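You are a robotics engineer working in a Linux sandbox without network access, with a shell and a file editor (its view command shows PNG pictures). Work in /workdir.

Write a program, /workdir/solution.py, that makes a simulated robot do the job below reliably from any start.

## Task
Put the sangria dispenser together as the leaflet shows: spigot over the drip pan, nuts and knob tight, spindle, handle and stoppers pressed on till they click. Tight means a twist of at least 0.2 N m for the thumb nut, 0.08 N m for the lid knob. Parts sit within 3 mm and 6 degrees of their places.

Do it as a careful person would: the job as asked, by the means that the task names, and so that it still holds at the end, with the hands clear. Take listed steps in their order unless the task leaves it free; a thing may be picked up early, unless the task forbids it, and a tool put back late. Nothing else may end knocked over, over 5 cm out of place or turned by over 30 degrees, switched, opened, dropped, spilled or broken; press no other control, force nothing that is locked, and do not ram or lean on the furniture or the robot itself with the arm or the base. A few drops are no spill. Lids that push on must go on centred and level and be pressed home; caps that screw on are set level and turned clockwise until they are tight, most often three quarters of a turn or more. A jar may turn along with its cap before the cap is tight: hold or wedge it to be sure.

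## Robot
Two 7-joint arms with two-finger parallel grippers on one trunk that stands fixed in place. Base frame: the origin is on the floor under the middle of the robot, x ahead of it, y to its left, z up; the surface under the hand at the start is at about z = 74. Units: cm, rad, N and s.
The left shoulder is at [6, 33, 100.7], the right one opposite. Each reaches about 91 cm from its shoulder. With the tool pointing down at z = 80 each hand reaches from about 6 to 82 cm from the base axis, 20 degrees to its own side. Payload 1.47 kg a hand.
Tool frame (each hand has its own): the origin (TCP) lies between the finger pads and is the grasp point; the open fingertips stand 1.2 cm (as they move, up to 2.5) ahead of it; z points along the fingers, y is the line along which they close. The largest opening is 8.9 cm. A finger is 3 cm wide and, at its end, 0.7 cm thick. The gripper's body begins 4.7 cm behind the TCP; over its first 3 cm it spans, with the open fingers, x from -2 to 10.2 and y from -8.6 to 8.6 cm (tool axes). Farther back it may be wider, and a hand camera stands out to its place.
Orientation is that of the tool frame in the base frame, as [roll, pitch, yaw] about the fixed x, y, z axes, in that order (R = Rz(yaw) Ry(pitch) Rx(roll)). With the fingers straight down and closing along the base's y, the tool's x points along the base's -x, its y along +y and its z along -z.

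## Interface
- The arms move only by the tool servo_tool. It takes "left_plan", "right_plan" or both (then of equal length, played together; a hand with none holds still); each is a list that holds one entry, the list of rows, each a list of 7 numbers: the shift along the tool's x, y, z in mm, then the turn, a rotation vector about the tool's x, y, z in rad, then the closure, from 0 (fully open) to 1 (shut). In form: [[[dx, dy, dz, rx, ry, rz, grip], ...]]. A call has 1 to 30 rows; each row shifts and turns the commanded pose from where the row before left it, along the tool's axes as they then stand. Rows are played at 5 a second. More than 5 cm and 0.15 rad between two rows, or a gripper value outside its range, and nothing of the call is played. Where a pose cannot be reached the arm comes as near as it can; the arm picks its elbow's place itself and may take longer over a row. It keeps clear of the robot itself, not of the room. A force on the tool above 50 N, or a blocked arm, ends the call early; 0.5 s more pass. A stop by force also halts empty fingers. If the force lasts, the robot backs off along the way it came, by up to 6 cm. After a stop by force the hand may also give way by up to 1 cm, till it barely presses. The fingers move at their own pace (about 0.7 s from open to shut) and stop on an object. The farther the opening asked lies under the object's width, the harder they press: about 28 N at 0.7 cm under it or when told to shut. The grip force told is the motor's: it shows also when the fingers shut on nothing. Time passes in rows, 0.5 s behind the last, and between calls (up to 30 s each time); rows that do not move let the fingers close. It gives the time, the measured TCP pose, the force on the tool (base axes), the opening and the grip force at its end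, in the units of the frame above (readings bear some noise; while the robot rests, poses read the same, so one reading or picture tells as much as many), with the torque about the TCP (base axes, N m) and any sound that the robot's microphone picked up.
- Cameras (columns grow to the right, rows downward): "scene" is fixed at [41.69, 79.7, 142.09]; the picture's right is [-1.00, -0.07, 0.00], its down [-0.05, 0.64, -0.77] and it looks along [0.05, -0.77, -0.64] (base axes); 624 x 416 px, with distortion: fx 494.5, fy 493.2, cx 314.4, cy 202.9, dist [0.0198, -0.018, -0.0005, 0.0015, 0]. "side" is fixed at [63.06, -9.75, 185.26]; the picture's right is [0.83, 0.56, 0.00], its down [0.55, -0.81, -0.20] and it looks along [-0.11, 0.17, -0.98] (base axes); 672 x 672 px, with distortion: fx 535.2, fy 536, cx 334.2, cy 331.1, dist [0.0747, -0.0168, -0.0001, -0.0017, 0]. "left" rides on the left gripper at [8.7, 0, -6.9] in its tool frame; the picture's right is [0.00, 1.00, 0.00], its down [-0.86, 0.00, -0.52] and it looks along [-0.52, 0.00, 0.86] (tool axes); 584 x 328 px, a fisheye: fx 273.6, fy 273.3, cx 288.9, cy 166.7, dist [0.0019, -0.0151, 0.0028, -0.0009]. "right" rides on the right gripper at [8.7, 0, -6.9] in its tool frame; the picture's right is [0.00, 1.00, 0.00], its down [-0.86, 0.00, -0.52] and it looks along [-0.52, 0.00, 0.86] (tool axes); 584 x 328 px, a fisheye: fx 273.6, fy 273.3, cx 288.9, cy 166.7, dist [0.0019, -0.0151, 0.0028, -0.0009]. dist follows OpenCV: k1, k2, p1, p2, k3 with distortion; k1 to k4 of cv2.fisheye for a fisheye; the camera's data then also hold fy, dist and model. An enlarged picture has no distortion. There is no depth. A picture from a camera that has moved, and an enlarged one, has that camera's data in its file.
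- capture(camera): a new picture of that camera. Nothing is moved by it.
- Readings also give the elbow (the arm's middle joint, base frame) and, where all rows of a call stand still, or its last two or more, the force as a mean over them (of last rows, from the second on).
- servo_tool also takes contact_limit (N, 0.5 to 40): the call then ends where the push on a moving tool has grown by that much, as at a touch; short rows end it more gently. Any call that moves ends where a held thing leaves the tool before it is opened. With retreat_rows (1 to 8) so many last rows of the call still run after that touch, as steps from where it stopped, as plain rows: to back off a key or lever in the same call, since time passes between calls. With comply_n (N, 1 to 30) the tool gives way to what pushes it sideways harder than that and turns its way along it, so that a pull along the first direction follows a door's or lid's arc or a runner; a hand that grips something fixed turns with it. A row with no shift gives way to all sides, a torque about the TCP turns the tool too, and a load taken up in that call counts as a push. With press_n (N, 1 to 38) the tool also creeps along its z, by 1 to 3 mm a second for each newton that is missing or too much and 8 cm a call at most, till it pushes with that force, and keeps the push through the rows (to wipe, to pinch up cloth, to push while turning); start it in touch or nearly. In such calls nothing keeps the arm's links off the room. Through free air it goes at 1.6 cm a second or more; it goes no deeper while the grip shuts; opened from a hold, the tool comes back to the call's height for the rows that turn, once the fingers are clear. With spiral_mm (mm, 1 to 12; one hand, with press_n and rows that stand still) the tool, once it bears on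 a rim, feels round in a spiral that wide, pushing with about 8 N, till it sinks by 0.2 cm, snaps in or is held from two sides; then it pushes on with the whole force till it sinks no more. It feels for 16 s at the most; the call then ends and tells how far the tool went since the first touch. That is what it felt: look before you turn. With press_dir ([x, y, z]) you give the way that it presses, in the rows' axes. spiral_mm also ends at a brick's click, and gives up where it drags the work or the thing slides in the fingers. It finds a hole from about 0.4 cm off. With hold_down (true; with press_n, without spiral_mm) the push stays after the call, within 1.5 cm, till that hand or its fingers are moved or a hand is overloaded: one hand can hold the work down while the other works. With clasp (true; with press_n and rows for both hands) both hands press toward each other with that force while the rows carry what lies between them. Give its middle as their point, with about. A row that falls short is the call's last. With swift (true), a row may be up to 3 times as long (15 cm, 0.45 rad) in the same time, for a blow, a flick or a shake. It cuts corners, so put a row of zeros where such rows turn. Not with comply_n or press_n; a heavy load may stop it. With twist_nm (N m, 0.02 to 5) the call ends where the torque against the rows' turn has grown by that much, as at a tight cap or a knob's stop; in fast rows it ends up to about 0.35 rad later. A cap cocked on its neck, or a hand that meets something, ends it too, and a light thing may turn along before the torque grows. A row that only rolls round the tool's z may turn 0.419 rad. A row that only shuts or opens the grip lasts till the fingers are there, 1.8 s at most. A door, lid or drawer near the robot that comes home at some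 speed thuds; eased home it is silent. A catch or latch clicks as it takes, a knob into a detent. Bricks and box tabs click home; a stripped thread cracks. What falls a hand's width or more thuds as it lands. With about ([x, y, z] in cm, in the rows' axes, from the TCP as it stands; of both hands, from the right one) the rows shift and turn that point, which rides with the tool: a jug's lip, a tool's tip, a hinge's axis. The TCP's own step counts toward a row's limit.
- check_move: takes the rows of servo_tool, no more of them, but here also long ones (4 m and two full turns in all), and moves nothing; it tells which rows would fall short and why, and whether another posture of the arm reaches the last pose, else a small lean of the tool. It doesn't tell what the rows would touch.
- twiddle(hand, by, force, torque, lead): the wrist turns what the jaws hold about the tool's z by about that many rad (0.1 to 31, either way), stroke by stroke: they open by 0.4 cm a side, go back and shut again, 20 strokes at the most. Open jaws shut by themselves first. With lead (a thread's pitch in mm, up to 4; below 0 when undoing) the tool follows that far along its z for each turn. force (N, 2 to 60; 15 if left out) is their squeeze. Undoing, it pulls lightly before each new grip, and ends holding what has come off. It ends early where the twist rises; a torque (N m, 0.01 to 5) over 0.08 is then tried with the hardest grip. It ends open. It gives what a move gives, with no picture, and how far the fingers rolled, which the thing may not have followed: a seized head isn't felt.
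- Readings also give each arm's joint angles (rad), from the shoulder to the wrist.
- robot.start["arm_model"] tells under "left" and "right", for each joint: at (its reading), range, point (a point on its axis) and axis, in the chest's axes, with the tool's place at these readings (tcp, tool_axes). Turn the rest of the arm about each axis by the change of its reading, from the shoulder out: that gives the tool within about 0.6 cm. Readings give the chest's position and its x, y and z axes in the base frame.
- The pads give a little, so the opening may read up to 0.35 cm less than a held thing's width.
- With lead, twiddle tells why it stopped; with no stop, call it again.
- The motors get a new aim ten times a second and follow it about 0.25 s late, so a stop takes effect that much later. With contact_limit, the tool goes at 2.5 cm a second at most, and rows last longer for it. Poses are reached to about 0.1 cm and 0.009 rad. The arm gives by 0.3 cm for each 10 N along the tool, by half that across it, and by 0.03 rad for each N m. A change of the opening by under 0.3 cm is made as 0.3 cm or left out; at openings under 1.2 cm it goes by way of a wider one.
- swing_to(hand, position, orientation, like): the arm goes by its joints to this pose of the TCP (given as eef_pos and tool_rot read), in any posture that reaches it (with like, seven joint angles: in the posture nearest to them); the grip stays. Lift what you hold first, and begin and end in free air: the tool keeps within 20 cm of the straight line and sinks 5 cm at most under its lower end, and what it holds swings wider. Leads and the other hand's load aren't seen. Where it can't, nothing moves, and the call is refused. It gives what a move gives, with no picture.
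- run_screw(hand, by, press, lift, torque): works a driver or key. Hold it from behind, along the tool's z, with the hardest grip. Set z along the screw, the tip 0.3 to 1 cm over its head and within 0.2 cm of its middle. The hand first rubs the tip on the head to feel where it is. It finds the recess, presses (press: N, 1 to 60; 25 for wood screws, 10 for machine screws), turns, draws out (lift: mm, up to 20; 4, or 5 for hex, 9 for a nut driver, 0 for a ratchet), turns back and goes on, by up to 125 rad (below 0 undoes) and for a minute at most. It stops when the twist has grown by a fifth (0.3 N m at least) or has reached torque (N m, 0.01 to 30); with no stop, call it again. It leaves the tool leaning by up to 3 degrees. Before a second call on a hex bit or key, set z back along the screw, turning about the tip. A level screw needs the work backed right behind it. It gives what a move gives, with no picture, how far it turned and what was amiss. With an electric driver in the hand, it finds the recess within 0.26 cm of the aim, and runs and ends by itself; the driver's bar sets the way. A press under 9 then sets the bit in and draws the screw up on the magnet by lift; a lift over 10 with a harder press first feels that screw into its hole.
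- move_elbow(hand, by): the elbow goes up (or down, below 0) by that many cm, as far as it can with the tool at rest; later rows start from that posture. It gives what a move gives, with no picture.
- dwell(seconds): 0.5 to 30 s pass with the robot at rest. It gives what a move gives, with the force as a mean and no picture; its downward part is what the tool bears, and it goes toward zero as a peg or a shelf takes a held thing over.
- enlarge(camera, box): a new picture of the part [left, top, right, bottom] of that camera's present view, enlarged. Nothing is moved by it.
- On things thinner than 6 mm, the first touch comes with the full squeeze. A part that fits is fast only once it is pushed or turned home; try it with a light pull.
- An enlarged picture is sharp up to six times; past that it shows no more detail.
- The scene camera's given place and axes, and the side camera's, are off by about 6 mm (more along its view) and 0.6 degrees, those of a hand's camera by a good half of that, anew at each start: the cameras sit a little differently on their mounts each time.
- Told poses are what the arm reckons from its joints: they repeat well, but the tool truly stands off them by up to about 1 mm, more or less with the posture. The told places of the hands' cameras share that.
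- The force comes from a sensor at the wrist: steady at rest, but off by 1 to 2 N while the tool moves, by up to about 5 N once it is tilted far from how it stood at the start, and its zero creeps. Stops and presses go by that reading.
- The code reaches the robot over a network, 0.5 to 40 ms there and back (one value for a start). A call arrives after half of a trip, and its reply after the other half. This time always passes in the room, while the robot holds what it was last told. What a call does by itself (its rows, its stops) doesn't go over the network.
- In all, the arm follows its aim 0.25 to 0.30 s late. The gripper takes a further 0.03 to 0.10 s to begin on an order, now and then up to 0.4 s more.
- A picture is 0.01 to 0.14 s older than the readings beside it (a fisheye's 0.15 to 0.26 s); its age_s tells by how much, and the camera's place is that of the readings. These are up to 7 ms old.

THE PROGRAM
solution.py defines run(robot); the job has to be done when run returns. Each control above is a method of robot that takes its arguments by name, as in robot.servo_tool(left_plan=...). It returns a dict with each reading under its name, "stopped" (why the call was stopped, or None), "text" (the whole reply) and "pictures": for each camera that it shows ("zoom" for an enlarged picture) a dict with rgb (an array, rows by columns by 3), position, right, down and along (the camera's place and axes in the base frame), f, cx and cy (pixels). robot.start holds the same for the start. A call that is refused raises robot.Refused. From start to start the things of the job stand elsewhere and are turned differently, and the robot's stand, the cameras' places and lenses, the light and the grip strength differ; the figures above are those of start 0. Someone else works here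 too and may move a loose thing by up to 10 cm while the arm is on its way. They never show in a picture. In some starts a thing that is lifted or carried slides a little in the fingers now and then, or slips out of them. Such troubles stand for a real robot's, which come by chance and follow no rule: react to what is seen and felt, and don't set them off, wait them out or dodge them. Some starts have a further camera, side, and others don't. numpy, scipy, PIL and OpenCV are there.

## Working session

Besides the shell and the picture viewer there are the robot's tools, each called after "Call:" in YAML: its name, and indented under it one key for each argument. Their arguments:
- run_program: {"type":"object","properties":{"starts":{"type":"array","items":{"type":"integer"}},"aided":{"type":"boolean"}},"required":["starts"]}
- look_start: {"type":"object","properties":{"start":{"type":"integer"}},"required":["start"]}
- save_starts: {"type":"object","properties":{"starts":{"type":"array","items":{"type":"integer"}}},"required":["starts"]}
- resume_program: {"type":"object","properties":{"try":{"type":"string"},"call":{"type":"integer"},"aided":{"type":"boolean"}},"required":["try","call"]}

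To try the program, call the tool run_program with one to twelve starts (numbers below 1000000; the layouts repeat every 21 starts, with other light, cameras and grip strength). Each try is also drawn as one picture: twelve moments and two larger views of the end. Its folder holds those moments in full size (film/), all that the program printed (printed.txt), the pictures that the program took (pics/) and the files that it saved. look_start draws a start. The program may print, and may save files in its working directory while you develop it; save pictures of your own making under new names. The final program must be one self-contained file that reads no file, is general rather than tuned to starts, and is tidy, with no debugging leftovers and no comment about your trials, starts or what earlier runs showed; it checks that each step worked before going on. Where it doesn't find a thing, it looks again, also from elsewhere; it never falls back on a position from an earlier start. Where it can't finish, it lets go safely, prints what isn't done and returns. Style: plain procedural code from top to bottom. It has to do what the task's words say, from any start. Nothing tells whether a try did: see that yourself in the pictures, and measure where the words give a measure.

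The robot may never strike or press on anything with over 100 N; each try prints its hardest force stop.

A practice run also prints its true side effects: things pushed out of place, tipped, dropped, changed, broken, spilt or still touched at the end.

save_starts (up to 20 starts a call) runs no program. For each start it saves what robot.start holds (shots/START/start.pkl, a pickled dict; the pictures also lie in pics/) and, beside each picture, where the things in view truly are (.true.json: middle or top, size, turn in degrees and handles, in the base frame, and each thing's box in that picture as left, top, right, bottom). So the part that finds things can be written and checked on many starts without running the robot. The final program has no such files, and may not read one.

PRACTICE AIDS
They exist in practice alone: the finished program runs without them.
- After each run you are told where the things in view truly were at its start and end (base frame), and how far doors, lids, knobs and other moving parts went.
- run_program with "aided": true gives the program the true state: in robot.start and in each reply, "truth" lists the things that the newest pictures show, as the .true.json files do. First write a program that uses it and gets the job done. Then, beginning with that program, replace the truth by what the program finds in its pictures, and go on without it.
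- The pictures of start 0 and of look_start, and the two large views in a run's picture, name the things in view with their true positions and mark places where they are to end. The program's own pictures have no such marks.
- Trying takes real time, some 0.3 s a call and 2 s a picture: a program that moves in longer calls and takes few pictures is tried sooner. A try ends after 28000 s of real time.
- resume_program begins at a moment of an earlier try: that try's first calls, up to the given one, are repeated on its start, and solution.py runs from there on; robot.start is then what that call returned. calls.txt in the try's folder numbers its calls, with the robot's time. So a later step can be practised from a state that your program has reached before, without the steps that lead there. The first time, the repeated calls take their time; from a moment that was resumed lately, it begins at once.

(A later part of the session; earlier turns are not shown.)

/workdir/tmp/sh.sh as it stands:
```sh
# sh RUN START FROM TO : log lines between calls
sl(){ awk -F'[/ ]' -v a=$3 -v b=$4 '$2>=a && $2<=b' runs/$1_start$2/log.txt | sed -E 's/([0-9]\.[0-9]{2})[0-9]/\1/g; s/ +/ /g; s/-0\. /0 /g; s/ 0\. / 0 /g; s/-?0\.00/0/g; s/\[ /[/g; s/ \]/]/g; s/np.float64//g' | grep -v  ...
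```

```bash
cd /workdir && cat src/f_move.py src/h_plan.py
```

```text
# ---------------------------------------------------------------- moving and looking

def call(name, **arguments):
    """Makes a call and keeps its readings. A held part goes along with its hand."""
    reply = getattr(state["robot"], name)(**arguments)
    state["read"].update(reply, pictures=reply.get("pictures", {}))
    state["heard"] += reply["text"].count("heard: snap") + reply["text"].count("heard: click")
    trace(name, arguments, reply)  # DEV
    for hand in HANDS:
        held = state[hand]["held"]
        if held:
            move_part(held["part"], tool_pose(hand) @ held["pose"])
            if reading(hand, "width") < max(0.5 * held["width"], held["width"] - 0.8):
                held["width"], held["part"]["lost"] = 0.0, True
                raise Trouble(f"the {held['part']['kind']} slipped out of the fingers")
    return reply


def reading(hand, name):
    return np.array(state["read"][f"{hand}_{name}"], float)


def tool_pose(hand):
    return frame(reading(hand, "eef_pos"), Rotation.from_euler("xyz", reading(hand, "tool_rot")).as_rotvec())


def other(hand):
    return HANDS[hand == "left"]


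def family(part):
    """A part and all that is mounted on it."""
    return [part] + [member for child in state["parts"] if child["on"] is part for member in family(child)]


def without(parts, left_out):
    return [part for part in parts if not any(part is one for one in left_out)]


def move_part(part, pose):
    change = pose @ inverse(part["pose"])
    for member in family(part):
        member["pose"] = change @ member["pose"]


def carried(hand):
    return family(state[hand]["held"]["part"]) if state[hand]["held"] else []


def known_parts(*left_out):
    return without([part for part in state["parts"] if not part["lost"]], left_out)


def obstacles(*left_out):
    return state["room"] + solids_of(known_parts(*left_out))


def robot_balls(hand, joints, width):
    tools = links(hand, joints)[1]
    return np.concatenate([placed_balls(tools, np.vstack([finger_balls(width), body_balls(width)])),
                           arm_balls(hand, joints)], -2)


def whole_arm(hand, joints):
    """Balls around all of an arm and the trunk, as the other arm has to keep clear of them."""
    trunk = [(0, 0, z, 8) for z in range(90, 150, 10)]
    return np.vstack([robot_balls(hand, joints, reading(hand, "width")) + [0, 0, 0, 1], shoulder_balls(hand, joints), trunk])


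def load_balls(hand):
    """Points on what a hand carries, in the tool's frame."""
    points = apply(inverse(tool_pose(hand)), part_points(carried(hand))) if carried(hand) else np.zeros((0, 3))
    return at_height(points, 0)


def clearance(hand, joints, other_arm):
    """How far an arm and its load keep from everything else, in each of many postures."""
    balls = np.concatenate([robot_balls(hand, joints, reading(hand, "width")),
                            placed_balls(links(hand, joints)[1], load_balls(hand))], 1)
    return np.minimum(gap(balls, obstacles(*carried(hand))), gap_between(balls, other_arm))


def swing(hand, goal):
    """Goes straight to a posture, in as many swings as keep the tool near their chords."""
    start = reading(hand, "joint angles")
    ends = links(hand, np.linspace(start, goal, 3))[1][:, :3, 3]
    sag = ends[:, 2].min() < ends[::2, 2].min() - 3
    for joints in np.linspace(start, goal, 2 + int(sag or np.linalg.norm(ends[1] - ends[::2].mean(0)) > 14))[1:]:
        tool = links(hand, joints)[1]
        try:
            reply = call("swing_to", hand=hand, position=tool[:3, 3].tolist(), like=joints.tolist(),
                         orientation=Rotation.from_matrix(tool[:3, :3]).as_euler("xyz").tolist())
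        except state["robot"].Refused:
            log("swing refused", hand, start, joints)  # DEV
            move(hand, *links(hand, np.linspace(reading(hand, "joint angles"), joints, 12))[1][1:])
            continue
        if reply["stopped"]:
            raise Trouble(f"a swing was stopped: {reply['stopped']}")


def detours(hand, end):
    """Postures above and behind one end of a way."""
    tool = links(hand, end)[1]
    inward = unit((state[hand]["points"][0] - tool[:3, 3]) * [1, 1, 0])
    aside = np.cross(UP, inward)
    shifts = [high * UP + way for high in (3, 8, 15, 24) for way in (0, 6 * inward, -6 * inward, 6 * aside, -6 * aside)]
    joints, room = solve(hand, [backed(tool, 6)] + [shifted(tool, by) for by in shifts], end)
    raised = [end + by * np.array([0, -1, 0, 0, 0, 1, 0]) for by in (0.1, 0.25, 0.5)]
    return [*joints[room > 0.03], *raised, np.r_[end[0], state[hand]["home"][1:6], end[6]]]


def route(hand, goal):
    """The quickest clear way to a posture: straight, or by way of raised postures. None if there is none."""
    start = reading(hand, "joint angles")
    other_arm = whole_arm(other(hand), reading(other(hand), "joint angles"))
    stops = np.array([start, goal, state[hand]["home"], *detours(hand, start), *detours(hand, goal)])
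    room = clearance(hand, stops, other_arm)
    stops = np.vstack([stops[:2], stops[2:][room[2:] > min(room[:2].min(), 1)]])
    margins = {}

    def margin(a, b):
        """The share of the wanted clearance that a swing keeps. Near the way's ends less is wanted."""
        if (a, b) not in margins:
            steps = np.linspace(stops[a], stops[b], 3 + int(np.abs(stops[a] - stops[b]).max() / 0.025))
            tools = links(hand, steps)[1][:, :3, 3]
            wanted, allowed = np.full(len(steps), 2.5), np.zeros(len(steps))
            for end in (0, 1):
                apart = np.linalg.norm(tools - links(hand, stops[end])[1][:3, 3], axis=1)
                wanted = np.minimum(wanted, np.clip(room[end] - 0.2, 0.05, 1.5) + 0.15 * apart)
                allowed = np.minimum(allowed, room[end] - 0.3 + 0.15 * apart if end in (a, b) else 0)
            margins[a, b] = ((clearance(hand, steps, other_arm) - allowed) / wanted).min()
        return margins[a, b]

    for share in (1, 0.6, 0.3):
        times = 0.7 + cdist(stops, stops, "chebyshev")
        while (before := dijkstra(times, indices=0, return_predecessors=True)[1])[1] >= 0:
            way = [1]
            while way[0]:
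                way.insert(0, before[way[0]])
            swings = sorted(sorted(pair) for pair in zip(way, way[1:]))
            blocked = next((pair for pair in swings if margin(*pair) < share), None)
            if blocked is None:
                return stops[way[1:]]
            times[blocked, blocked[::-1]] = np.inf
    return None


def travel(hand, goal, alone=True):
    """Takes an arm through free air to a posture, the other arm out of its way first."""
    if alone:
        park(other(hand))
    if np.abs(goal - reading(hand, "joint angles")).max() < 0.01:
        return
    stops = route(hand, goal)
    if stops is None:
        raise Trouble(f"the {hand} arm has no clear way")
    for joints in stops:
        swing(hand, joints)


def park(hand):
    if np.linalg.norm((tool_pose(hand) - links(hand, state[hand]["home"])[1])[:3, 3]) > 2:
        travel(hand, state[hand]["home"], alone=False)


def play(hand, rows, **options):
    """Plays rows on one hand. Only a stop that the options ask for is no trouble."""
    for first in range(0, len(rows), 30):
        plan = [[*map(float, row), state[hand]["grip"]] for row in rows[first:first + 30]]
        reply = call("servo_tool", **{hand + "_plan": [plan]}, **options)
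        if reply["stopped"] and not options:
            raise Trouble(f"a move was stopped: {reply['stopped']}")
        if reply["stopped"]:
            break
    return reply


def move(hand, *poses, step=4.0, turn=0.14, may_fall_short=False, **options):
    """Takes the tool through some poses on straight lines. Tells whether a touch or a twist ended it."""
    rows, last = [], tool_pose(hand)
    for pose in poses:
        change = inverse(last) @ pose
        shift, swivel = change[:3, 3], rotvec(change)
        count = int(max(np.linalg.norm(shift) / step, np.linalg.norm(swivel) / turn)) + 1
        rows += [np.r_[10 * shift @ frame(turn=swivel * i / count)[:3, :3], swivel] / count for i in range(count)]
        last = pose
    stopped = play(hand, rows, **options)["stopped"]
    if not (stopped or options or may_fall_short) and np.linalg.norm((tool_pose(hand) - last)[:3, 3]) > 1:
        raise Trouble(f"the {hand} arm fell short")
    return bool(stopped)


def centre(hand, point, target):
    """Shifts the tool, without turning it, till a point of its frame is at a target."""
    for gain in (1, 0.7, 0.6):
        miss = target - apply(tool_pose(hand), point)
        if np.linalg.norm(miss * [1, 1, 0.5]) < 0.05:
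            break
        move(hand, shifted(tool_pose(hand), gain * miss))


def set_opening(hand, width):
    state[hand]["grip"] = float(np.clip(1 - width / OPEN, 0, 1))
    call("servo_tool", **{hand + "_plan": [[[0, 0, 0, 0, 0, 0, state[hand]["grip"]]]]})


def snap(hand, box):
    view = make_view(hand, call("enlarge", camera=hand, box=[int(edge) for edge in box])["pictures"]["zoom"])
    view["blinds"] = finger_solids(tool_pose(hand), reading(hand, "width"))
    return view


def look(hand, point, radius):
    """An enlarged view of what lies around a point, from where the hand is."""
    if "zoom" not in state["read"].get("pictures", ()):
        call("dwell", seconds=0.5)
    lens = state[hand]["lens"]
    local = apply(inverse(tool_pose(hand) @ CAMERA), point)
    pixel = [lens["cx"], lens["cy"]] + lens["f"] * np.arccos(unit(local)[2]) * unit(local[:2])
    half = int(np.clip(lens["f"] * np.arctan(radius / np.linalg.norm(local)), 50, 150))
    pixel = np.clip(np.rint(pixel), half, np.array(lens["rgb"].shape[1::-1]) - half)
    return snap(hand, np.r_[pixel - half, pixel + half])


def viewpoints(hand, point, far, seen):
    """Postures that have a point in clear sight from so far away, best first, with their costs and tool poses."""
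    leans = np.repeat([-0.1, 0.2, 0.45, 0.7, 0.95, 1.2], 16)
    tools = np.array([pointing(i * np.pi / 8, lean) for i, lean in enumerate(leans)])
    sight = (tools @ CAMERA @ frame(turn=(0.2, 0, 0)))[:, :3, 2]
    tools = shifted(tools, point - far * sight - (tools @ CAMERA)[:, :3, 3])
    joints, room = solve(hand, tools)
    solids = solids_of(known_parts(*seen, *carried(hand)))
    rays = point - sight[:, None] * np.linspace(3, far, 30)[:, None]
    cost = np.arccos(-sight[:, 2]) + 0.08 * np.abs(joints - reading(hand, "joint angles")).max(1)
    cost += 2 * (1 - distance(rays, solids, 2.0).min(1) / 2)
    cost += 2 * ramp(apply(tools, [0, 0, -24.7])[:, 0], 15, 0)
    fits = (room > 0.1) & (clearance(hand, joints, whole_arm(other(hand), state[other(hand)]["home"])) > 2.5)
    return [(cost[i], hand, joints[i], tools[i]) for i in np.argsort(cost) if fits[i]]


def look_around(point, radius, count, hands=HANDS, seen=(), unlike=()):
    """Views of a place from several sides."""
    far = np.clip(18 + 2 * radius, 24, 45)
    options = [option for hand in hands for option in viewpoints(hand, point, far, seen)]
    views = []
    for _ in range(min(count, len(options))):
        taken = [unit(camera(view)[:3, 3] - point) for view in [*unlike, *views]]
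        costs = [cost + sum(3 * max(0, 0.6 - np.linalg.norm(unit((tool @ CAMERA)[:3, 3] - point) - way)) for way in taken)
                 + 0.5 * (bool(views) and hand != views[-1]["hand"]) for cost, hand, _, tool in options]
        _, hand, joints, _ = options.pop(int(np.argmin(costs)))
        travel(hand, joints)
        views.append(look(hand, point, radius))
    return views


# ---------------------------------------------------------------- planning grasps

def grip(low, width, lean, x=0.0, y=0.0, headings=(0,), spare=2.0, cost=0.0):
    """Where fingers take an upright part: how low their tips go, how far the tool may lean, how much wider they come.

    With little to spare, one finger is in a slot.
    """
    return [dict(at=(x, y, low), heading=heading, width=width, lean=lean, spare=spare, cost=cost, slot=spare < 1, play=0.4)
            for heading in headings]


ACROSS = (np.pi / 2, -np.pi / 2)
GRIPS = {
    "base": grip(1.35, 1.3, 0.2, x=11.6, headings=ACROSS),
    "leg": grip(6.2, 2.6, 1.1),
    "shelf": grip(0.25, 3.05, 0.3, x=6.95, headings=ACROSS),
    "nut": grip(0.35, 2.75, 0.9),
    "grate": grip(0.85, 4.8, 0.1, headings=ACROSS[:1]) + grip(0.25, 4.8, 0.9, headings=ACROSS[:1])
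    + grip(0.25, 4.8, 1.1, y=-2.8, headings=ACROSS[:1], cost=1),
    "grate for the seated pan": grip(0.8, 3.6, 0.25, y=3.15, headings=(0, np.pi), spare=0.9),
    "pan": grip(0.3, 5.6, 0.9, headings=ACROSS[:1]),
    "pan with grate": grip(0.3, 5.6, 0.7, headings=ACROSS[:1])
    + grip(1.15, 3.85, 0.0, y=3.29, headings=(0, np.pi), spare=0.9, cost=1)
    + grip(1.1, 3.85, 0.25, y=3.29, headings=(0, np.pi), spare=0.9, cost=2),
    "jar": [one for a in np.arange(16) * np.pi / 8
            for one in grip(12.6, 0.6, 0.4, 5.9 * np.cos(a), 5.9 * np.sin(a), a + np.array(ACROSS), spare=2.4)],
    "spindle": grip(1.85, 2.4, 0.3),
    "handle": grip(1.7, 1.95, 0.6),
    "ice tube": grip(10.95, 4.4, 0.7) + grip(8.5, 4.4, 1.2),
    "basket": grip(10.95, 4.4, 0.7) + grip(8.5, 4.4, 1.2),
    "blue stopper": grip(0.95, 4.4, 0.9),
    "red stopper": grip(0.95, 4.4, 0.9),
    "knob": grip(1.5, 3.15, 0.9),
    "lid": grip(1.95, 0.8, 1.0),
    "lid with knob": grip(3.3, 3.15, 0.9),
}
BACK = 8.0  # how far from a grasp the tool stops to look, and withdraws to


def fingertips(point, heading, lean, width, corner):
    """The tool's pose with its fingertips at a point, which lies so far along their edge."""
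    return frame(point) @ pointing(heading, lean) @ frame((-corner, 0, -tip(width)))


def reaching(one, lean):
    """The tool's pose with the lowest corner of its fingertips as deep as a grip asks, and near its point."""
    corner = 0 if one["slot"] else -np.clip(3 * lean, -1, 1)
    return fingertips(one["at"] + UP * (1.5 - abs(corner)) * abs(np.sin(lean)), one["heading"], lean, one["width"], corner)


def tumbled(part):
    """Whether a part lies neither upright nor as it usually does."""
    return all(abs(part["pose"][2, 2] - rest[2, 2]) > 0.3 for rest in (STANDING, rests_of(part["kind"])[0]))


def grasps(part):
    """The ways to take a part as it lies, each with the tool's pose in the part's frame."""
    name, found = " with ".join(member["kind"] for member in family(part)), []
    if name == "grate" and named("pan")[0]["on"]:
        name = "grate for the seated pan"
    for one in GRIPS.get(name, GRIPS[part["kind"]]):
        if part["pose"][2, 2] > 0.9:
            leans = [lean for lean in (0, 0.08, 0.16, 0.25, 0.35, 0.45, 0.6, 0.75, 0.9, 1.0, 1.1, 1.2) if lean <= one["lean"]]
            for lean in sorted({*leans, *np.negative(leans)}):
                found.append(dict(one, pose=reaching(one, lean), cost=one["cost"] + abs(lean) * (1 + 0.3 * (lean < 0))))
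        elif part["pose"][2, 2] < -0.9:
            turned = dict(one, at=(0, 0, max(0.25, length_of(name) - 3.3)))
            for lean in (0, 0.3, -0.3, 0.55, -0.55, 0.7, -0.7, 0.85, -0.85, 1.0, -1.0):
                found.append(dict(one, pose=inverted(length_of(name)) @ reaching(turned, lean), cost=abs(abs(lean) - 0.8)))
        else:
            point = np.maximum(one["at"], [0, 0, 0.8])
            height = apply(part["pose"], point)[2] - lowest([part])
            for tilt in np.arange(-0.9, 1.1, 0.15):
                for side in (1, -1):
                    lean = side * (incline(part["pose"]) - tilt)
                    corner = side * np.sign(tilt) * np.clip(1.5 - (height - 0.25) / max(abs(np.sin(tilt)), 0.01), 0, 1.2)
                    for corner, extra in [(corner, 0)] + [(-0.9 * side, 0.2)] * int(tilt < 0.35):
                        pose = fingertips(point, one["heading"], lean, one["width"], corner)
                        found.append(dict(one, pose=pose, cost=0.5 * (tilt ** 2 + lean ** 2) + extra))
    return found


def symmetries(part, pose):
    """The turns about a part's axis that leave it the same. On its side, those that keep the jaws level."""
    count = KINDS[part["kind"]]["fold"] or 24
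    if abs(pose[2, 2]) < 0.9:
        return np.array([spin(np.arctan2(pose[2, 1], pose[2, 0]) + angle) for angle in (0, np.pi)])
    return np.array([spin(2 * np.pi * i / count) for i in range(count)])


def askew_grasps(part):
    """Ways to take a lying part from any side. They only do to lay it down elsewhere."""
    middle, points, found = extent(part)[0], part_points([part]), []
    for heading in np.arange(24) * np.pi / 12:
        local = apply(inverse(frame(middle) @ pointing(heading, 0)), points)
        width = np.ceil(4 * np.abs(local[np.abs(local[:, 0]) < 1.5, 1]).max(initial=0.5)) / 2
        one = grip(lowest([part]) + 0.35, width, 0.9, *middle[:2], [heading])[0]
        for lean in (0, 0.3, -0.3, 0.6, -0.6, 0.9, -0.9) if width + one["spare"] < OPEN else ():
            pose = inverse(part["pose"] @ symmetries(part, part["pose"])[0]) @ reaching(one, lean)
            found.append(dict(one, pose=pose, cost=2 + 0.3 * width + abs(lean), play=width - 0.7))
    return found


def rate(hand, ways, widths, solids, own=(), other_arm=None):
    """The cost of each of many ways (rows of tool poses), and the posture in which it begins.

    The fingers have to keep clear of the solids at all widths, and the rest of the arm of those of own as well.
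    """
    cost, first = np.full(len(ways), np.inf), np.zeros((len(ways), 7))
    wrists = apply(ways, [0, 0, -24.7]) - state[hand]["points"][0]
    index = np.flatnonzero((np.linalg.norm(wrists, axis=-1).max(1) < 72.5) & (ways[..., 2, 2].max(1) < -0.3))
    if other_arm is None:
        other_arm = whole_arm(other(hand), state[other(hand)]["home"])
    fingers = placed_balls(ways[index], np.vstack([finger_balls(width) for width in widths]))
    fingers = gap(fingers, solids[1:]).min(1) * ((fingers[..., 2] - fingers[..., 3]).min((1, 2)) > TABLE + 0.12)
    index, fingers = index[fingers > 0.08], fingers[fingers > 0.08]
    body = placed_balls(ways[index], body_balls(max(widths)))
    body = np.minimum(gap(body, solids), np.minimum(gap(body, own) + 1, gap_between(body, other_arm))).min(1)
    index, extra = index[body > 0.2], (0.15 / (fingers + 0.1) + 0.3 / (np.abs(body) + 0.1))[body > 0.2]
    joints, least = None, np.ones(len(index))
    for k in range(ways.shape[1]):
        joints, room = solve(hand, ways[index, k], joints)
        arm = arm_balls(hand, joints)
        fits = (room > 0.08) & (np.abs(joints[:, 6]) < 2.85)
        fits &= np.minimum(gap(arm, solids), gap_between(arm, other_arm)) > 0
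        if k == 0:
            first[index] = joints
        index, extra, joints, least = index[fits], extra[fits], joints[fits], np.minimum(least, room)[fits]
    cost[index] = extra + 0.06 / least + 0.04 * np.abs(first[index, 6])
    return cost, first


def rate_grasps(hand, options, ways_of, spare, solids, own_of):
    """For each grasp, the best of its ways: (cost, index, first posture)."""
    best = [None] * len(options)
    openings = [(one["width"], min(one["width"] + spare(one), OPEN)) for one in options]
    for widths in set(openings):
        chosen = [i for i, pair in enumerate(openings) if pair == widths]
        ways = np.array([ways_of(options[i]) for i in chosen])
        cost, joints = rate(hand, ways.reshape(-1, *ways.shape[2:]), widths, solids, own_of)
        for i, costs, postures in zip(chosen, cost.reshape(len(chosen), -1), joints.reshape(len(chosen), -1, 7)):
            best[i] = costs.min(), costs.argmin(), postures[costs.argmin()]
    return best


def picks(hand, part, options):
    """For each grasp, the best way to take a part off the table with it."""
    turns = part["pose"] @ symmetries(part, part["pose"])

    def ways_of(one):
        tools = turns @ one["pose"]
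        return np.stack([backed(tools, by) for by in (BACK, 4, 2, 0)] + [shifted(tools, 4 * UP)], 1)

    return rate_grasps(hand, options, ways_of, lambda one: one["spare"], obstacles(*family(part)), solids_of([part]))


def goal_pose(goal):
    return goal["on"]["pose"] @ goal["at"] if goal["on"] else goal["at"]


def way_down(hand, goal, tilt, heights):
    """A part's poses at some heights above a goal. High up, its top may be tilted toward the shoulder."""
    seat = goal_pose(goal) @ goal["slant"]
    axis = np.cross(UP, unit((state[hand]["points"][0] - seat[:3, 3]) * [1, 1, 0]))
    return np.array([frame(seat[:3, 3] + height * UP, axis * tilt * np.clip((height - 4) / 12, 0, 1))
                     @ shifted(seat, -seat[:3, 3]) for height in heights])


def places(hand, part, options, goal, tilt=0.0):
    """For each grasp, the best way to put a part in its place with it."""
    down = way_down(hand, goal, tilt, np.linspace(goal["lift"], goal["short"], 2 + int(goal["lift"] / 2.5)))
    turns = symmetries(part, down[-1])
    sweep = [down[-1] @ spin(-angle) for angle in (0.5, 1.0, 1.5, 2.0) if goal["twist"]]

    def ways_of(one):
        tools = np.array([*down, *sweep]) @ (turns @ one["pose"])[:, None]
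        tools = np.concatenate([tools, *[backed(tools[:, -1:], by) for by in (2, 4, BACK)]], 1)
        return shifted(tools, 1000 * UP * (-tools[:, -1:, 2, 2:3] < np.cos(goal["lean"] + 0.03)))

    return rate_grasps(hand, options, ways_of, lambda one: 0.8, obstacles(*family(part)), [])


def cheapest(jobs):
    return min((job for job in jobs if job and np.isfinite(job["cost"])), key=lambda job: job["cost"], default=None)


def placing(hand, part, options, goal):
    """For each grasp, the best way to put a part in its place with it. Ways like one that failed come later."""
    ways = [[dict(cost=cost + tilt, tilt=tilt, above=joints, turn=symmetries(part, goal_pose(goal))[turn])
             for cost, turn, joints in places(hand, part, options, goal, tilt)]
            for tilt in ((0.0, 0.2, 0.4) if goal["lift"] > 15 else (0.0,))]
    ways = [min(tilted, key=lambda way: way["cost"]) for tilted in zip(*ways)]
    for way in ways:
        way["cost"] += sum(job["hand"] == hand and np.abs(job["above"] - way["above"]).max() < 0.3 for job in goal["failed"])
    return ways


def plan(part, goal=None):
    """The best way to take a part and put it in its place in one go, or None. With no goal, just to take it."""
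    options, jobs = grasps(part), []
    if part["awkward"] and abs(part["pose"][2, 2]) < 0.9 and not (goal and (goal["on"] or goal["at"][2, 2] > 0.9)):
        options += askew_grasps(part)
    for hand in HANDS:
        useful = [(one, pick) for one, pick in zip(options, picks(hand, part, options)) if np.isfinite(pick[0])]
        ways = placing(hand, part, [one for one, _ in useful], goal) if goal else [dict(cost=0, turn=np.eye(4))] * len(useful)
        for (one, (cost, turn, joints)), way in zip(useful, ways):
            turn = symmetries(part, part["pose"])[turn]
            jobs.append(dict(one | way, part=part, goal=goal, hand=hand, joints=joints, pose=turn @ one["pose"],
                             turn=way["turn"] @ inverse(turn), cost=cost + one["cost"] + way["cost"]))
    return cheapest(jobs)


def new_goal(kind, on, at, entry=0.0, lift=None, short=0.0, lean=1.2, force=5.0, twist=0.0, turns=0.0, click=0.0,
             slant=STANDING):
    """A place for a kind of part, on another part or on the table.

    The part comes down from lift above its place, first meets the other one at entry, and is let down to within
    short of it with force. The tool leans by lean at the most. From there the part is screwed till the twist
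    is reached, or pressed with up to click N. With a slant, it comes down in that pose and is tucked in.
    """
    return dict(kind=kind, on=on, at=at, entry=entry, lift=lift or entry + 2.3, short=short, lean=lean, force=force,
                twist=twist, turns=turns, click=click, slant=slant, turned=0.0, heard=0, part=None, done=False, tries=0,
                failed=[])


def narrow(goal):
    return goal["force"] < 4


def tucked(goal):
    return goal["slant"][2, 2] < 1


def free_spots(radius, solids):
    """Places on the table with room for a part and the fingers, the handiest first."""
    x0, x1, y0, y1 = table_area()
    grid = np.dstack(np.meshgrid(np.arange(x0 + radius + 2.5, x1, 2.0), np.arange(y0 + radius + 2.5, y1 - radius - 2.5, 2.0)))
    grid = at_height(grid.reshape(-1, 2), TABLE + 1)
    room = np.min([distance(grid + z * UP, solids, 30.0) + z / 3 for z in (0, 3, 12)], axis=0) - radius
    reach = np.array([np.linalg.norm((grid - state[hand]["points"][0])[:, :2], axis=1) for hand in HANDS])
    cost = 6 / np.clip(room, 0.1, 8) + np.maximum(reach.max(0) - 60, 0) / 15 + np.abs(reach.min(0) - 42).clip(8) / 10
    cost += ramp(np.min(np.abs(grid[:, [0, 1, 1]] - [x0, y0, y1]), axis=1), 18, 4)
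    spots = []
    for i in np.argsort(cost):
        if room[i] > 1.5 and reach[:, i].min() < 72 and all(np.linalg.norm(grid[i, :2] - spot) > 6 for spot in spots):
            spots.append(grid[i, :2])
    return spots[:14]


def table_goals(part):
    """Ways to set a part down on the table, the handiest first. A tumbled one may be laid on its side on its way up."""
    shape, area = KINDS[part["kind"]], table_area()
    solids = [(pose, [*solid[:7], 0, 0]) for pose, solid in obstacles(*family(part))[1:] + state["reserved"]]
    points = apply(inverse(part["pose"]), part_points([part]))
    spots = free_spots(max(np.ptp(points[:, :2], axis=0).min() / 2, 2.0), solids)
    rests = rests_of(part["kind"])[:1] + [lying(length_of(part["kind"]), shape["solids"][-1][4])] * int(tumbled(part))
    for rest in [rest for rest in rests if abs(incline(rest) - incline(part["pose"])) < 2.2]:
        span = 2 * np.pi / (shape["fold"] or 1) if shape["fold"] or abs(rest[2, 2]) < 0.9 else 0.1
        for pose in [frame((*spot, TABLE), (0, 0, yaw)) @ rest for spot in spots for yaw in np.arange(0, span, np.pi / 4)]:
            placed = apply(pose, points)
            inside = (placed[:, :2] > area[0::2] + 1).all() and (placed[:, :2] < area[1::2] - 1).all()
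            if inside and distance(placed, solids).min() > 1.2:
                yield new_goal(part["kind"], None, pose, lift=3.0, short=0.8 * tumbled(part))


def plan_move_aside(part, then):
    """A way to set a part down on the table at a place from which then finds a good plan, or None."""
    pose, found = part["pose"], []
    for goal in table_goals(part):
        move_part(part, goal["at"])
        onward = then()
        move_part(part, pose)
        first = onward and plan(part, goal)
        if first:
            unusual = abs(goal["at"][2, 2] - rests_of(part["kind"])[0][2, 2])
            found.append(dict(first, cost=first["cost"] + 2 * onward["cost"] + 10 * unusual))
        if len(found) == 5:
            break
    return cheapest(found)
```

```bash
cd /workdir && cat src/y_steps.py src/z_run.py; cat dev/mock.py; cat dev/ed.py; cat mk.sh
```

```text
# ---------------------------------------------------------------- the job

def leaflet_steps():
    """The places of all parts, in the leaflet's order."""
    base, jar, pan, lid = (named(kind)[0] for kind in ("base", "jar", "pan", "lid"))
    rods = sorted(((STAND_X + x, y) for x, y in CORNERS), key=lambda rod: -apply(base["pose"], [*rod, 0])[0])
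    steps = [new_goal("base", None, base["pose"])]
    steps += [new_goal("leg", base, frame((*rod, 1.8)), entry=12.5, force=6) for rod in rods]
    steps += [new_goal("shelf", base, frame((STAND_X, 0, 11.3)), entry=3.0, force=6)]
    steps += [new_goal("nut", base, frame((*rod, 12.7)), entry=1.6, short=0.8, lean=0, twist=0.3, turns=36) for rod in rods]
    slant = frame((2.2, 0, 0), (0, 0.2, 0)) @ frame((-2.8, 0, 0))
    steps += [new_goal("grate", pan, frame((0, 0, 0.4)), entry=1.2, short=0.5, force=3),
              new_goal("pan", base, frame((8.05, 0, 1.3)), entry=0.5, force=4, slant=slant),
              new_goal("jar", base, frame((STAND_X, 0, 11.9)), entry=0.8, lift=3.5, force=6),
              new_goal("spindle", jar, frame((SPIGOT_X, 0, 2.8)), entry=1.8, short=0.8, force=3, click=30),
              new_goal("handle", jar, frame((SPIGOT_X, 0, 5.43)), entry=1.0, short=0.3, force=3, click=30)]
    steps += [new_goal(kind, jar, frame((0, y, 1.3)), entry=0.75, lift=16.2, force=4)
              for kind, y in (("ice tube", -2.75), ("basket", 2.75))]
    steps += [new_goal(kind, named(tube)[0], frame((0, 0, 11.4)), entry=0.8, lift=4.8, short=0.2, click=38)
              for kind, tube in (("blue stopper", "ice tube"), ("red stopper", "basket"))]
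    steps += [new_goal("knob", lid, frame((0, 0, 1.8)), entry=1.2, short=0.5, lean=0, force=13, twist=0.13, turns=16.5),
              new_goal("lid", jar, frame((0, 0, 15.2)), entry=0.8, force=15)]
    place_base(steps)
    return steps


def loose(kind):
    return [part for part in named(kind) if part["on"] is None]


def at_goal(part, goal):
    """Whether a part was last known to be at a goal, in its place or not."""
    return goal["on"] and part["kind"] == goal["kind"] and np.linalg.norm((part["pose"] - goal_pose(goal))[:2, 3]) < 1.5


def parts_for(goal):
    """The loose parts that can go to a goal: only the one that is there already, if there is one."""
    return [part for part in loose(goal["kind"]) if at_goal(part, goal)] or loose(goal["kind"])


def best_plan(goal):
    """The best way to bring a loose part to a goal in one go, or None."""
    return cheapest(plan(part, goal) for part in parts_for(goal))


def access(goal):
    """The best way to put a part at a goal, wherever it lay; None if there is none."""
    part = parts_for(goal)[0]
    options = grasps(part)
    return cheapest(dict(cost=way["cost"] + one["cost"]) for hand in HANDS
                    for one, way in zip(options, placing(hand, part, options, goal)))


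def loose_parts():
    return [part for part in known_parts() if part["on"] is None and part["kind"] in LOOSE]


def imagine_gone(parts, question):
    """The answer to a question, asked as if some parts were not on the table."""
    for part in parts:
        move_part(part, shifted(part["pose"], -50 * UP))
    answer = question()
    for part in parts:
        move_part(part, shifted(part["pose"], 50 * UP))
    return answer


def move_neighbour(points, then, keep=()):
    """A way to move aside one of the loose parts near some points that keep then from finding a plan, or None."""
    near = sorted(without(loose_parts(), keep), key=lambda part: cdist(part_points([part]), points).min())[:6]
    if not imagine_gone(near, then):
        return None
    for part in sorted(near[::-1], key=lambda part: extent(part)[1] < 8):
        if imagine_gone(without(near, [part]), then):
            near = without(near, [part])
    for part in near:
        job = plan(part) and plan_move_aside(part, lambda: imagine_gone(without(near, [part]), then))
        if job:
            return job
    return None


def clear_away(part, then):
    """A way to move a part aside, or first one that keeps the hands from it; None if there is none."""
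    if plan(part):
        return plan_move_aside(part, then) or plan_move_aside(part, lambda: plan(part))
    return move_neighbour([part["pose"][:3, 3]], lambda: plan(part), [part])


def next_job(goal):
    """The next thing to do for a goal: to put its part there, or first to move that or another part."""
    parts, host = loose(goal["kind"]), goal["on"]
    if any(map(tumbled, parts)):
        parts = [part for part in parts if tumbled(part)][:1]
        then, places = (lambda: plan(parts[0])), [parts[0]["pose"][:3, 3]]
    elif not access(goal):
        parts = [host] if host["on"] is None and host["kind"] in LOOSE else []
        then, places = (lambda: access(goal)), [goal_pose(goal)[:3, 3]]
    else:
        job = best_plan(goal)
        if job:
            return job
        then, places = (lambda: best_plan(goal)), [part["pose"][:3, 3] for part in parts]
    for part in parts:
        job = plan(part) and plan_move_aside(part, then)
        if job:
            return job
    job = move_neighbour(places, then, [host, *loose(goal["kind"])]) or parts and clear_away(parts[0], then)
    if not job:
        for part in loose_parts():
            part["awkward"] = True
        raise Trouble(f"there is no way to bring the {goal['kind']} to its place")
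    return job


def foresee(steps, kind, question):
    """The answer to a question about the next goal of a kind, asked as things will stand when its turn comes."""
    things = state["parts"] + steps
    saved = [dict(thing) for thing in things]
    for goal in steps:
        if goal["part"] is None and goal["kind"] == kind:
            break
        if goal["part"] is None:
            mount(loose(goal["kind"])[0], goal)
    answer = question(goal)
    for thing, was in zip(things, saved):
        thing.update(was)
    return answer


def cut_off(steps, part):
    """Whether the finished steps will keep the hands from a part, even with its neighbours out of the way."""
    return not foresee(steps, part["kind"], lambda _: imagine_gone(without(loose_parts(), [part]), lambda: plan(part)))


def place_base(steps):
    """Sets where the base is to stand: so near that upright tools reach its rods, and the parts behind it."""
    base, goal = named("base")[0], steps[0]
    rods = apply(base["pose"], [(STAND_X + x, y, 0) for x, y in CORNERS])
    far = cdist(rods[:, :2], [state[hand]["points"][0][:2] for hand in HANDS]).min(1).max()
    most = min(part_points([base])[:, 0].min() - table_area()[0] - 1, 11)
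    places = [shifted(base["pose"], [-by, 0, 0]) for by in (min(1.1 * (far - 65), most) * (far > 67), most)]
    stuck = [part for part in loose_parts() if part["pose"][0, 3] > base["pose"][0, 3] and not plan(part)]
    counts = []
    for goal["at"] in places:
        counts.append(sum(cut_off(steps, part) and not foresee(steps, "leg", lambda _: plan(part)) for part in stuck))
    goal["at"] = places[np.argmin(counts)]


def plan_slide(base, goal):
    """The best way to slide the base to a goal, or None."""
    options, shift, jobs = grasps(base), (goal["at"] - base["pose"])[:3, 3], []

    def ways_of(one):
        tool = base["pose"] @ one["pose"]
        return np.array([[backed(tool, BACK), backed(tool, 4), *(shifted(tool, share * shift) for share in (0, 0.3, 0.7, 1)),
                          backed(shifted(tool, shift), BACK)]])

    for hand in HANDS:
        rated = rate_grasps(hand, options, ways_of, lambda one: one["spare"], obstacles(base), solids_of([base]))
        jobs += [dict(one, part=base, goal=goal, hand=hand, joints=joints, cost=cost + one["cost"])
                 for one, (cost, _, joints) in zip(options, rated)]
    return cheapest(jobs)


def first_job(steps):
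    """The next thing to do before the stand is built: to bring the base nearer, and the parts that it would cut off."""
    base, goal = named("base")[0], steps[0]
    parts = loose_parts()

    def rescue(part):
        return clear_away(part, lambda: foresee(steps, part["kind"], lambda later: plan(part, later)))

    if np.linalg.norm((goal["at"] - base["pose"])[:2, 3]) > 1.5:
        state["reserved"] = [(pose, slab(0, 1.8, 13.3, 9.5, x=1.0)) for pose in (base["pose"], goal["at"])]
        ahead = [part for part in parts if distance(part_points([part]), state["reserved"][1:]).min() < 0
                 and distance(part_points([part]), solids_of([new_part("base", goal["at"])])).min() < 2.5]
        job = rescue(ahead[0]) if ahead else plan_slide(base, goal) or move_neighbour(
            [apply(goal["at"], [12, 0, 0])], lambda: plan_slide(base, goal))
        if job:
            return job
    state["reserved"], goal["at"] = [], base["pose"]
    for part in [part for part in parts if not part["judged"]]:
        later = foresee(steps, part["kind"], lambda _: plan(part))
        now = later and later["cost"] > 1.6 and plan(part)
        job = (now and later["cost"] > now["cost"] + 0.7 or not later and cut_off(steps, part)) and rescue(part)
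        part["judged"] = not job or job["part"] is part
        if job:
            return job
    return None


def carry_out(job):
    """Takes a part and puts it on another one or on the table. The base is slid; a part on its thread stays there."""
    hand, part, goal = job["hand"], job["part"], job["goal"]
    log("JOB", part["kind"], "->", goal["on"] and goal["on"]["kind"], job["hand"], "cost", job["cost"], "tilt", job.get("tilt"), "lean", np.arccos(min(1, -(part["pose"] @ job["pose"])[2, 2])), part["pose"][:3, 3], goal_pose(goal)[:3, 3])  # DEV
    if narrow(goal):
        study(hand, goal)
    grab(job)
    goal["heard"] = state["heard"]
    if part["kind"] == "base":
        move(hand, shifted(tool_pose(hand), (goal["at"] - part["pose"])[:3, 3]), step=0.5, contact_limit=30)
        goal["at"] = level(shifted(part["pose"], (TABLE - part["pose"][2, 3]) * UP))
    elif not (at_goal(part, goal) and 0 < goal["turned"] < 2 * goal["turns"]):
        rise = max(4, goal["lift"] if at_goal(part, goal) else 0)
        if move(hand, shifted(tool_pose(hand), rise * UP), step=1, contact_limit=12):
            let_go(hand)
            raise Trouble(f"the {part['kind']} is stuck")
        put(job)
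        goal["turned"] = 0.0
    if goal["twist"]:
        screw(hand, part, goal)
    let_go(hand)
    if not goal["on"]:
        move_part(part, goal["at"])
        if goal["short"]:
            confirm(part, goal["at"])
        else:
            refit_loose(part, look_at(hand, part))
    elif not goal["twist"]:
        inspect(part, goal, hand)
        if goal["part"] is None:
            raise Trouble(f"the {part['kind']} is not seen in its place")
        inspect_load(part)


def inspect_load(host):
    """Sees whether what lies loosely in a part is still in its place, and else takes up that step again."""
    for goal in state["steps"]:
        if goal["on"] is host and goal["done"] and not goal["twist"] and not goal["click"]:
            inspect(goal["part"], goal)
            goal["done"] = goal["part"] is not None


def recover(goal):
    """Frees the hands after trouble, and finds the parts that are no longer where they were."""
    for hand in HANDS:
        if state[hand]["held"]:
            set_down(hand)
    for part in state["parts"]:
        if at_goal(part, goal) and part["on"] is None:
            if part["lost"]:
                inspect(part, goal)
            in_base = part["kind"] == "pan" or part["kind"] == "grate" and goal["on"]["on"]
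            if in_base and not part["lost"] and part["on"] is None:
                rub_in(part, goal, 0.5 if part["kind"] == "pan" else 1.3)
                inspect(part, goal)
            if part["on"]:
                inspect_load(part)
        if part["lost"]:
            riders = [one for one in loose(goal["kind"]) if part is goal["on"] and at_goal(one, goal)]
            locate(part)
            for one in riders:
                move_part(one, goal_pose(goal))
                one["lost"] = True
            inspect_load(part)


def review_jar():
    """Takes up the jar's step again if the work on its spigot has turned it."""
    jar, goal = named("jar")[0], next(goal for goal in state["steps"] if goal["kind"] == "jar")
    if goal["done"] and not named("ice tube")[0]["on"] and abs(yaw_of(inverse(goal_pose(goal)) @ jar["pose"])) > 0.07:
        log("jar turned", yaw_of(inverse(goal_pose(goal)) @ jar["pose"]))  # DEV
        jar["on"], goal["part"], goal["done"] = None, None, False


def advance(goal):
    """Does the next thing that a step needs: presses its part home, brings that part, or makes way for it."""
    if goal["part"] is not None:
        if goal["click"]:
            press_home(goal)
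        goal["done"] = True
        return
    job = next_job(goal) if goal["on"] else first_job(state["steps"])
    if job:
        carry_out(job)
    else:
        mount(named("base")[0], goal)


def next_step():
    return next((goal for goal in state["steps"] if not goal["done"]), None)


def assemble():
    """Takes the steps in their order. After trouble a step is tried again, a few times."""
    while goal := next_step():
        if not goal["tries"]:  # DEV
            dump(f"s{[one is goal for one in state['steps']].index(True)}")  # DEV
            log("STEP", [one is goal for one in state["steps"]].index(True), goal["kind"], "cpu", round(_time.process_time()), _time.strftime("%H:%M:%S"))  # DEV
        goal["tries"] += 1
        try:
            recover(goal)
            review_jar()
            if next_step() is goal:
                advance(goal)
        except (Trouble, state["robot"].Refused) as trouble:
            log("TROUBLE", trouble)  # DEV
            dump(f"t{state['ncall']}")  # DEV
            goal["tries"] += 4
            if goal["tries"] > 40:
                raise
        if goal["tries"] > 45:
            raise Trouble(f"the {goal['kind']} cannot be brought to its place")


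def clear_hand(hand):
    """Sets down what a hand still holds, and takes it away from the table."""
    try:
        if state[hand]["held"]:
            set_down(hand)
        park(hand)
    except (Trouble, state["robot"].Refused) as trouble:
        print(f"The {hand} hand could not go back as planned: {trouble}.")
        if state[hand]["held"]:
            move(hand, shifted(tool_pose(hand), (TABLE - 1 - lowest(carried(hand))) * UP), contact_limit=4)
        loosen(hand)
        move(hand, backed(tool_pose(hand), BACK), contact_limit=10)


def run(robot):
    state.update(robot=robot, read=dict(robot.start), heard=0, steps=[])
    read_arms(robot.start)
    for hand, y in zip(HANDS, (48, -48)):
        state[hand]["home"] = solve(hand, shifted(pointing(0, 0.1), [30, y, 114]))[0][0]
    try:
        find_parts()
        state["steps"] = leaflet_steps()
        assemble()
        print("The dispenser is assembled.")
    except Exception as trouble:
        log(_tb.format_exc())  # DEV
        left = ", ".join(goal["kind"] for goal in state["steps"] if not goal["done"])
        print(f"Stopped: {trouble}. Not done: {left or 'all steps'}.")
    for hand in sorted(HANDS, key=lambda hand: not state[hand]["held"]):
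        clear_hand(hand)
    dump("end")  # DEV
exec(open('/workdir/dev/off.py').read())
def log(*a):
    if VERBOSE: print(*a)
def trace(*a): pass
def dump(*a): pass
VERBOSE=False
class Mock:
    class Refused(Exception): pass
    def __init__(s,n):
        s.start=pickle.load(open(f'/workdir/shots/{n%21%20}/start.pkl','rb'));s.r={k:v for k,v in s.start.items() if k!='pictures'};s.swings=0
    def put(s,h,q):
        T=links(h,q)[1];s.r[h+'_joint angles']=list(q);s.r[h+'_eef_pos']=list(T[:3,3]);s.r[h+'_tool_rot']=list(Rotation.from_matrix(T[:3,:3]).as_euler('xyz'))
    def swing_to(s,hand,position,orientation,like):
        s.r['clock']+=0.7+np.abs(np.array(like)-s.r[hand+'_joint angles']).max()/0.89;s.put(hand,np.array(like));s.swings+=1;return dict(s.r)
    def dwell(s,seconds): return dict(s.r)
def boot(n):
    robot=Mock(n);state.clear();state.update(robot=robot,read=dict(robot.start));read_arms(robot.start)
    for hand, y in zip(HANDS, (48, -48)):
        state[hand]["home"] = solve(hand, shifted(pointing(0, 0.1), [30, y, 114]))[0][0]
    return robot
def restore(f,n):
    robot=Mock(n);state.clear();state.update(pickle.load(open(f,'rb')));state['robot']=robot;robot.r=dict(state['read']);[p.setdefault('awkward',False) for p in state['parts']];return robot
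def shots(run):
    """call number -> view, from a run's trace"""
    out={};fs=sorted(glob.glob(run+'/pics/*_zoom.png'),key=lambda f:int(os.path.basename(f).split('_')[0]))
    n=sum(l.split()[2]=='enlar' for l in open(run+'/trace.txt'));fs=fs[-n:]
    for l in open(run+'/trace.txt'):
        t=l.split()
        if t[2]=='enlar':
            f=fs[len(out)]
            out[int(t[0])]=(f,'left' if t[3]=='l' else 'right',float(l.split(' w')[-1].split()[0]))
    return out
def confirms(run,kind):
    sh=shots(run);res=[]
    for l in open(run+'/log.txt'):
        if ' confirm '+kind in l:
            c=int(l.split()[0].split('/')[1]);res.append([loadv(*sh[k]) for k in sorted(k for k in sh if k<=c)[-2:]])
    return res
def crop(v,p,size=300,r=None,draw=True):
    m,rad=extent(p);c=project(v,m[None])[0];h=int((r or rad*1.25)*v['f']/np.linalg.norm(camera(v)[:3,3]-m));c=np.clip(c,h,583-h).astype(int)
    return overlay(v,[p] if draw else [],size/(2*h),[c[0]-h,c[1]-h,c[0]+h,c[1]+h])[:size,:size]
def runof(n): return f'runs/013_start{n}' if n in (0,1,3,6,7,8,9) else f'runs/018_start{n}' if n in (14,16,17,18,19) else f'runs/015_start{n}'
def survey_views(n,count=16):
    sh=shots(runof(n));return [loadv(*sh[k]) for k in sorted(sh)[:count]]
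def edit(f,*pairs):
    f='/workdir/src/'+f;s=open(f).read()
    for a,b in pairs:
        if isinstance(a,tuple):
            i=s.index(a[0]);j=s.index(a[1],i) if a[1] else len(s);s=s[:i]+b+s[j:]
        else:
            assert s.count(a)==1,(f,a,s.count(a));s=s.replace(a,b)
    open(f,'w').write(s)
#!/bin/bash
# mk.sh [runfile] : dev build.  mk.sh final : final build without DEV lines
cd /workdir
if [ "$1" = final ]; then cat src/[a-z]_*.py | grep -v '# DEV$' > solution.py
else cat src/[a-y]_*.py dev/devhead.py ${1:-src/z_run.py} > solution.py; fi
python -c "import ast;ast.parse(open('solution.py').read())"; wc -l solution.py
```

```bash
cd /workdir && . tmp/sh.sh; sl 030 86 250 275 | cut -c1-220; echo; grep -n "leant\|blocked" runs/030_start87/trace.txt | cut -c1-300; cat tmp/f1.py; cat tmp/p2.py; cat tmp/s5.py
```

```text
384/252 refit shelf 0.69 True [0.03 -0.03 -0.72] [0. 0 0.]
384/252 refit shelf 0.92 True [0 0.05 -0.27] [0.05 0 0]
384/252 slid [0.08 -0.09 -0.63] sight [-0.58 -0.45 -0.67]
384/253 refit base 0.83 True [0 0.05 0] [0 0 0]
386/255 TROUBLE the shelf slipped out of the fingers
396/262 refit base 0.74 True [-0.04 -0.04 0] [0 0 0]
396/262 refit shelf 0.31 True [0.08 0.08 -0.10] [0 0 0]
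396/262 check shelf 0.31 -0.10 0
396/262 STEP 6 nut cpu 69 22:27:22
396/262 JOB nut -> base right cost 0.62 tilt 0 lean 0 [44.01 -35.07 74.] [64.17 -11.13 86.7]
403/266 refit nut 0.56 True [-0.01 -0.01 0] [0 0 0.]
411/272 take nut right False 2.77 2.75 [0.03 0 0]

748:748 1186.4 servo l 7 {'contact_limit': 5.0} e[47.51, -14.57, 79.6] t[3.093, 0.112, -0.009] w[-0.2, 0.0, -0.4] t[-0.02, -0.01, 0.0] w2.04 | the left forearm leant on something, up to 32 N hardest press of base, trunk or arm so far: 32 N
749:749 1187.2 servo l 1  e[47.62, -14.62, 79.61] t[3.089, 0.107, -0.008] w[-0.5, -0.1, -0.2] t[0.0, -0.06, -0.01] w2.04 | the left forearm leant on something, up to 46 N hardest press of base, trunk or arm so far: 40 N stops so far: 1 stopped in row 1 (left hand): the arm was blocked (forearm on so
756:756 1198.7 servo l 9 {'contact_limit': 5.0} e[46.59, -14.09, 77.35] t[3.107, 0.14, 3.14] w[0.4, -0.3, 1.0] t[-0.03, 0.0, -0.01] w2.04 | the left forearm leant on something, up to 7 N hardest press of base, trunk or arm so far: 40 N stops so far: 1 stopped in row 9 (left hand): the force on the t
exec(open('dev/mock.py').read())
restore('runs/030_start87/t749.pkl',87)
h='left';q=reading(h,'joint angles');print(q,reading(h,'elbow'),tool_pose(h)[:3,3])
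B=arm_balls(h,q);print(B)
for p in known_parts():
    g=distance(B[:,:3],solids_of([p]),20)-B[:,3]
    bb=placed_balls(tool_pose(h),body_balls(2));g2=(distance(bb[:,:3],solids_of([p]),20)-bb[:,3])
    if g.min()<4 or g2.min()<3: print(p['kind'],p['pose'][:3,3],g,g2.min(),body_balls(2)[g2.argmin()])
T=frame((46.89,-13.96,80.41))@frame(turn=Rotation.from_euler('xyz',[-3.142,0.004,0]).as_rotvec())
q2=solve(h,T,q)[0][0];B=arm_balls(h,q2);print(q2,B,distance(B[:,:3],solids_of(named('jar')),20)-B[:,3])
M,t=links(h,q);print([apply(M[i],state[h]['points'][i]) for i in range(7)])
print(state[h]['points'],state[h]['axes'])
exec(open('dev/mock.py').read())
def fix(n):
    restore(runof(n)+'/survey.pkl',n);state['reserved']=[]
    for p in state['parts']:p.update(at=np.eye(4),judged=False,lost=False)
    table=state['table'][0]['pose'];state['room']=state['room'][:2]+[(table, slab(0, high, 33, 50, y=side * far)) for side in (-1, 1) for high, far in ((3.5, 97), (10, 103))]
    if n==14:
        named('handle')[0]['pose']=frame((33.7,-15.3,74),(0,0,-0.785))@KINDS['handle']['rests'][0]
if sys.argv[0].endswith('p2.py'):
  for n in map(int,sys.argv[1:]):
    fix(n);out=[];t0=time.time();steps=leaflet_steps();last=None
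    try:
      for _ in range(12):
        t=time.time();j=first_job(steps)
        if not j:break
        d=np.linalg.norm((j['part']['pose']-j['goal']['at'])[:2,3])
        move_part(j['part'],j['goal']['at']);out.append(f"<{j['part']['kind'][:5]} {d:.0f} {time.time()-t:.0f}s>")
      mount(named('base')[0],steps[0])
      for g in steps[1:]:
        for _ in range(5):
            t=time.time();j=next_job(g)
            if j['goal'] is g:
                mount(j['part'],g)
                if j['cost']>2:out.append(f"{g['kind'][:4]}:{j['hand'][0]}{j['cost']:.1f}")
                break
            move_part(j['part'],j['goal']['at']);out.append(f"({j['part']['kind'][:5]} {time.time()-t:.0f}s)")
        else: out.append('LOOP')
        if g['click']:
            for h in HANDS: state['read'][h+'_width']=0
            p=plan_press(g['part']);a=np.arccos(min(1,-p['pose'][2,2]))
            if a>0.05: out.append(f"P{g['kind'][0]}{a:.1f}")
    except Trouble as e: out.append(str(e).upper())
    print(n,' '.join(out[0:]),round(time.time()-t0),flush=True)
import re,glob,numpy as np,collections
D=collections.defaultdict(list)
for f in sorted(glob.glob('runs/02[69]_start*/log.txt')):
    for l in open(f):
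        if ' check ' in l:
            t=l.split(' check ')[1].split();k=' '.join(t[:-3]);D[k].append([float(x) for x in t[-3:]])
for k,v in D.items():
    v=np.array(v);print(k,len(v),'q',np.round(np.sort(v[:,0])[:6],2),np.round(np.median(v[:,0]),2),'rise',np.round(np.percentile(v[:,1],[0,5,50,95,100]),2))
```

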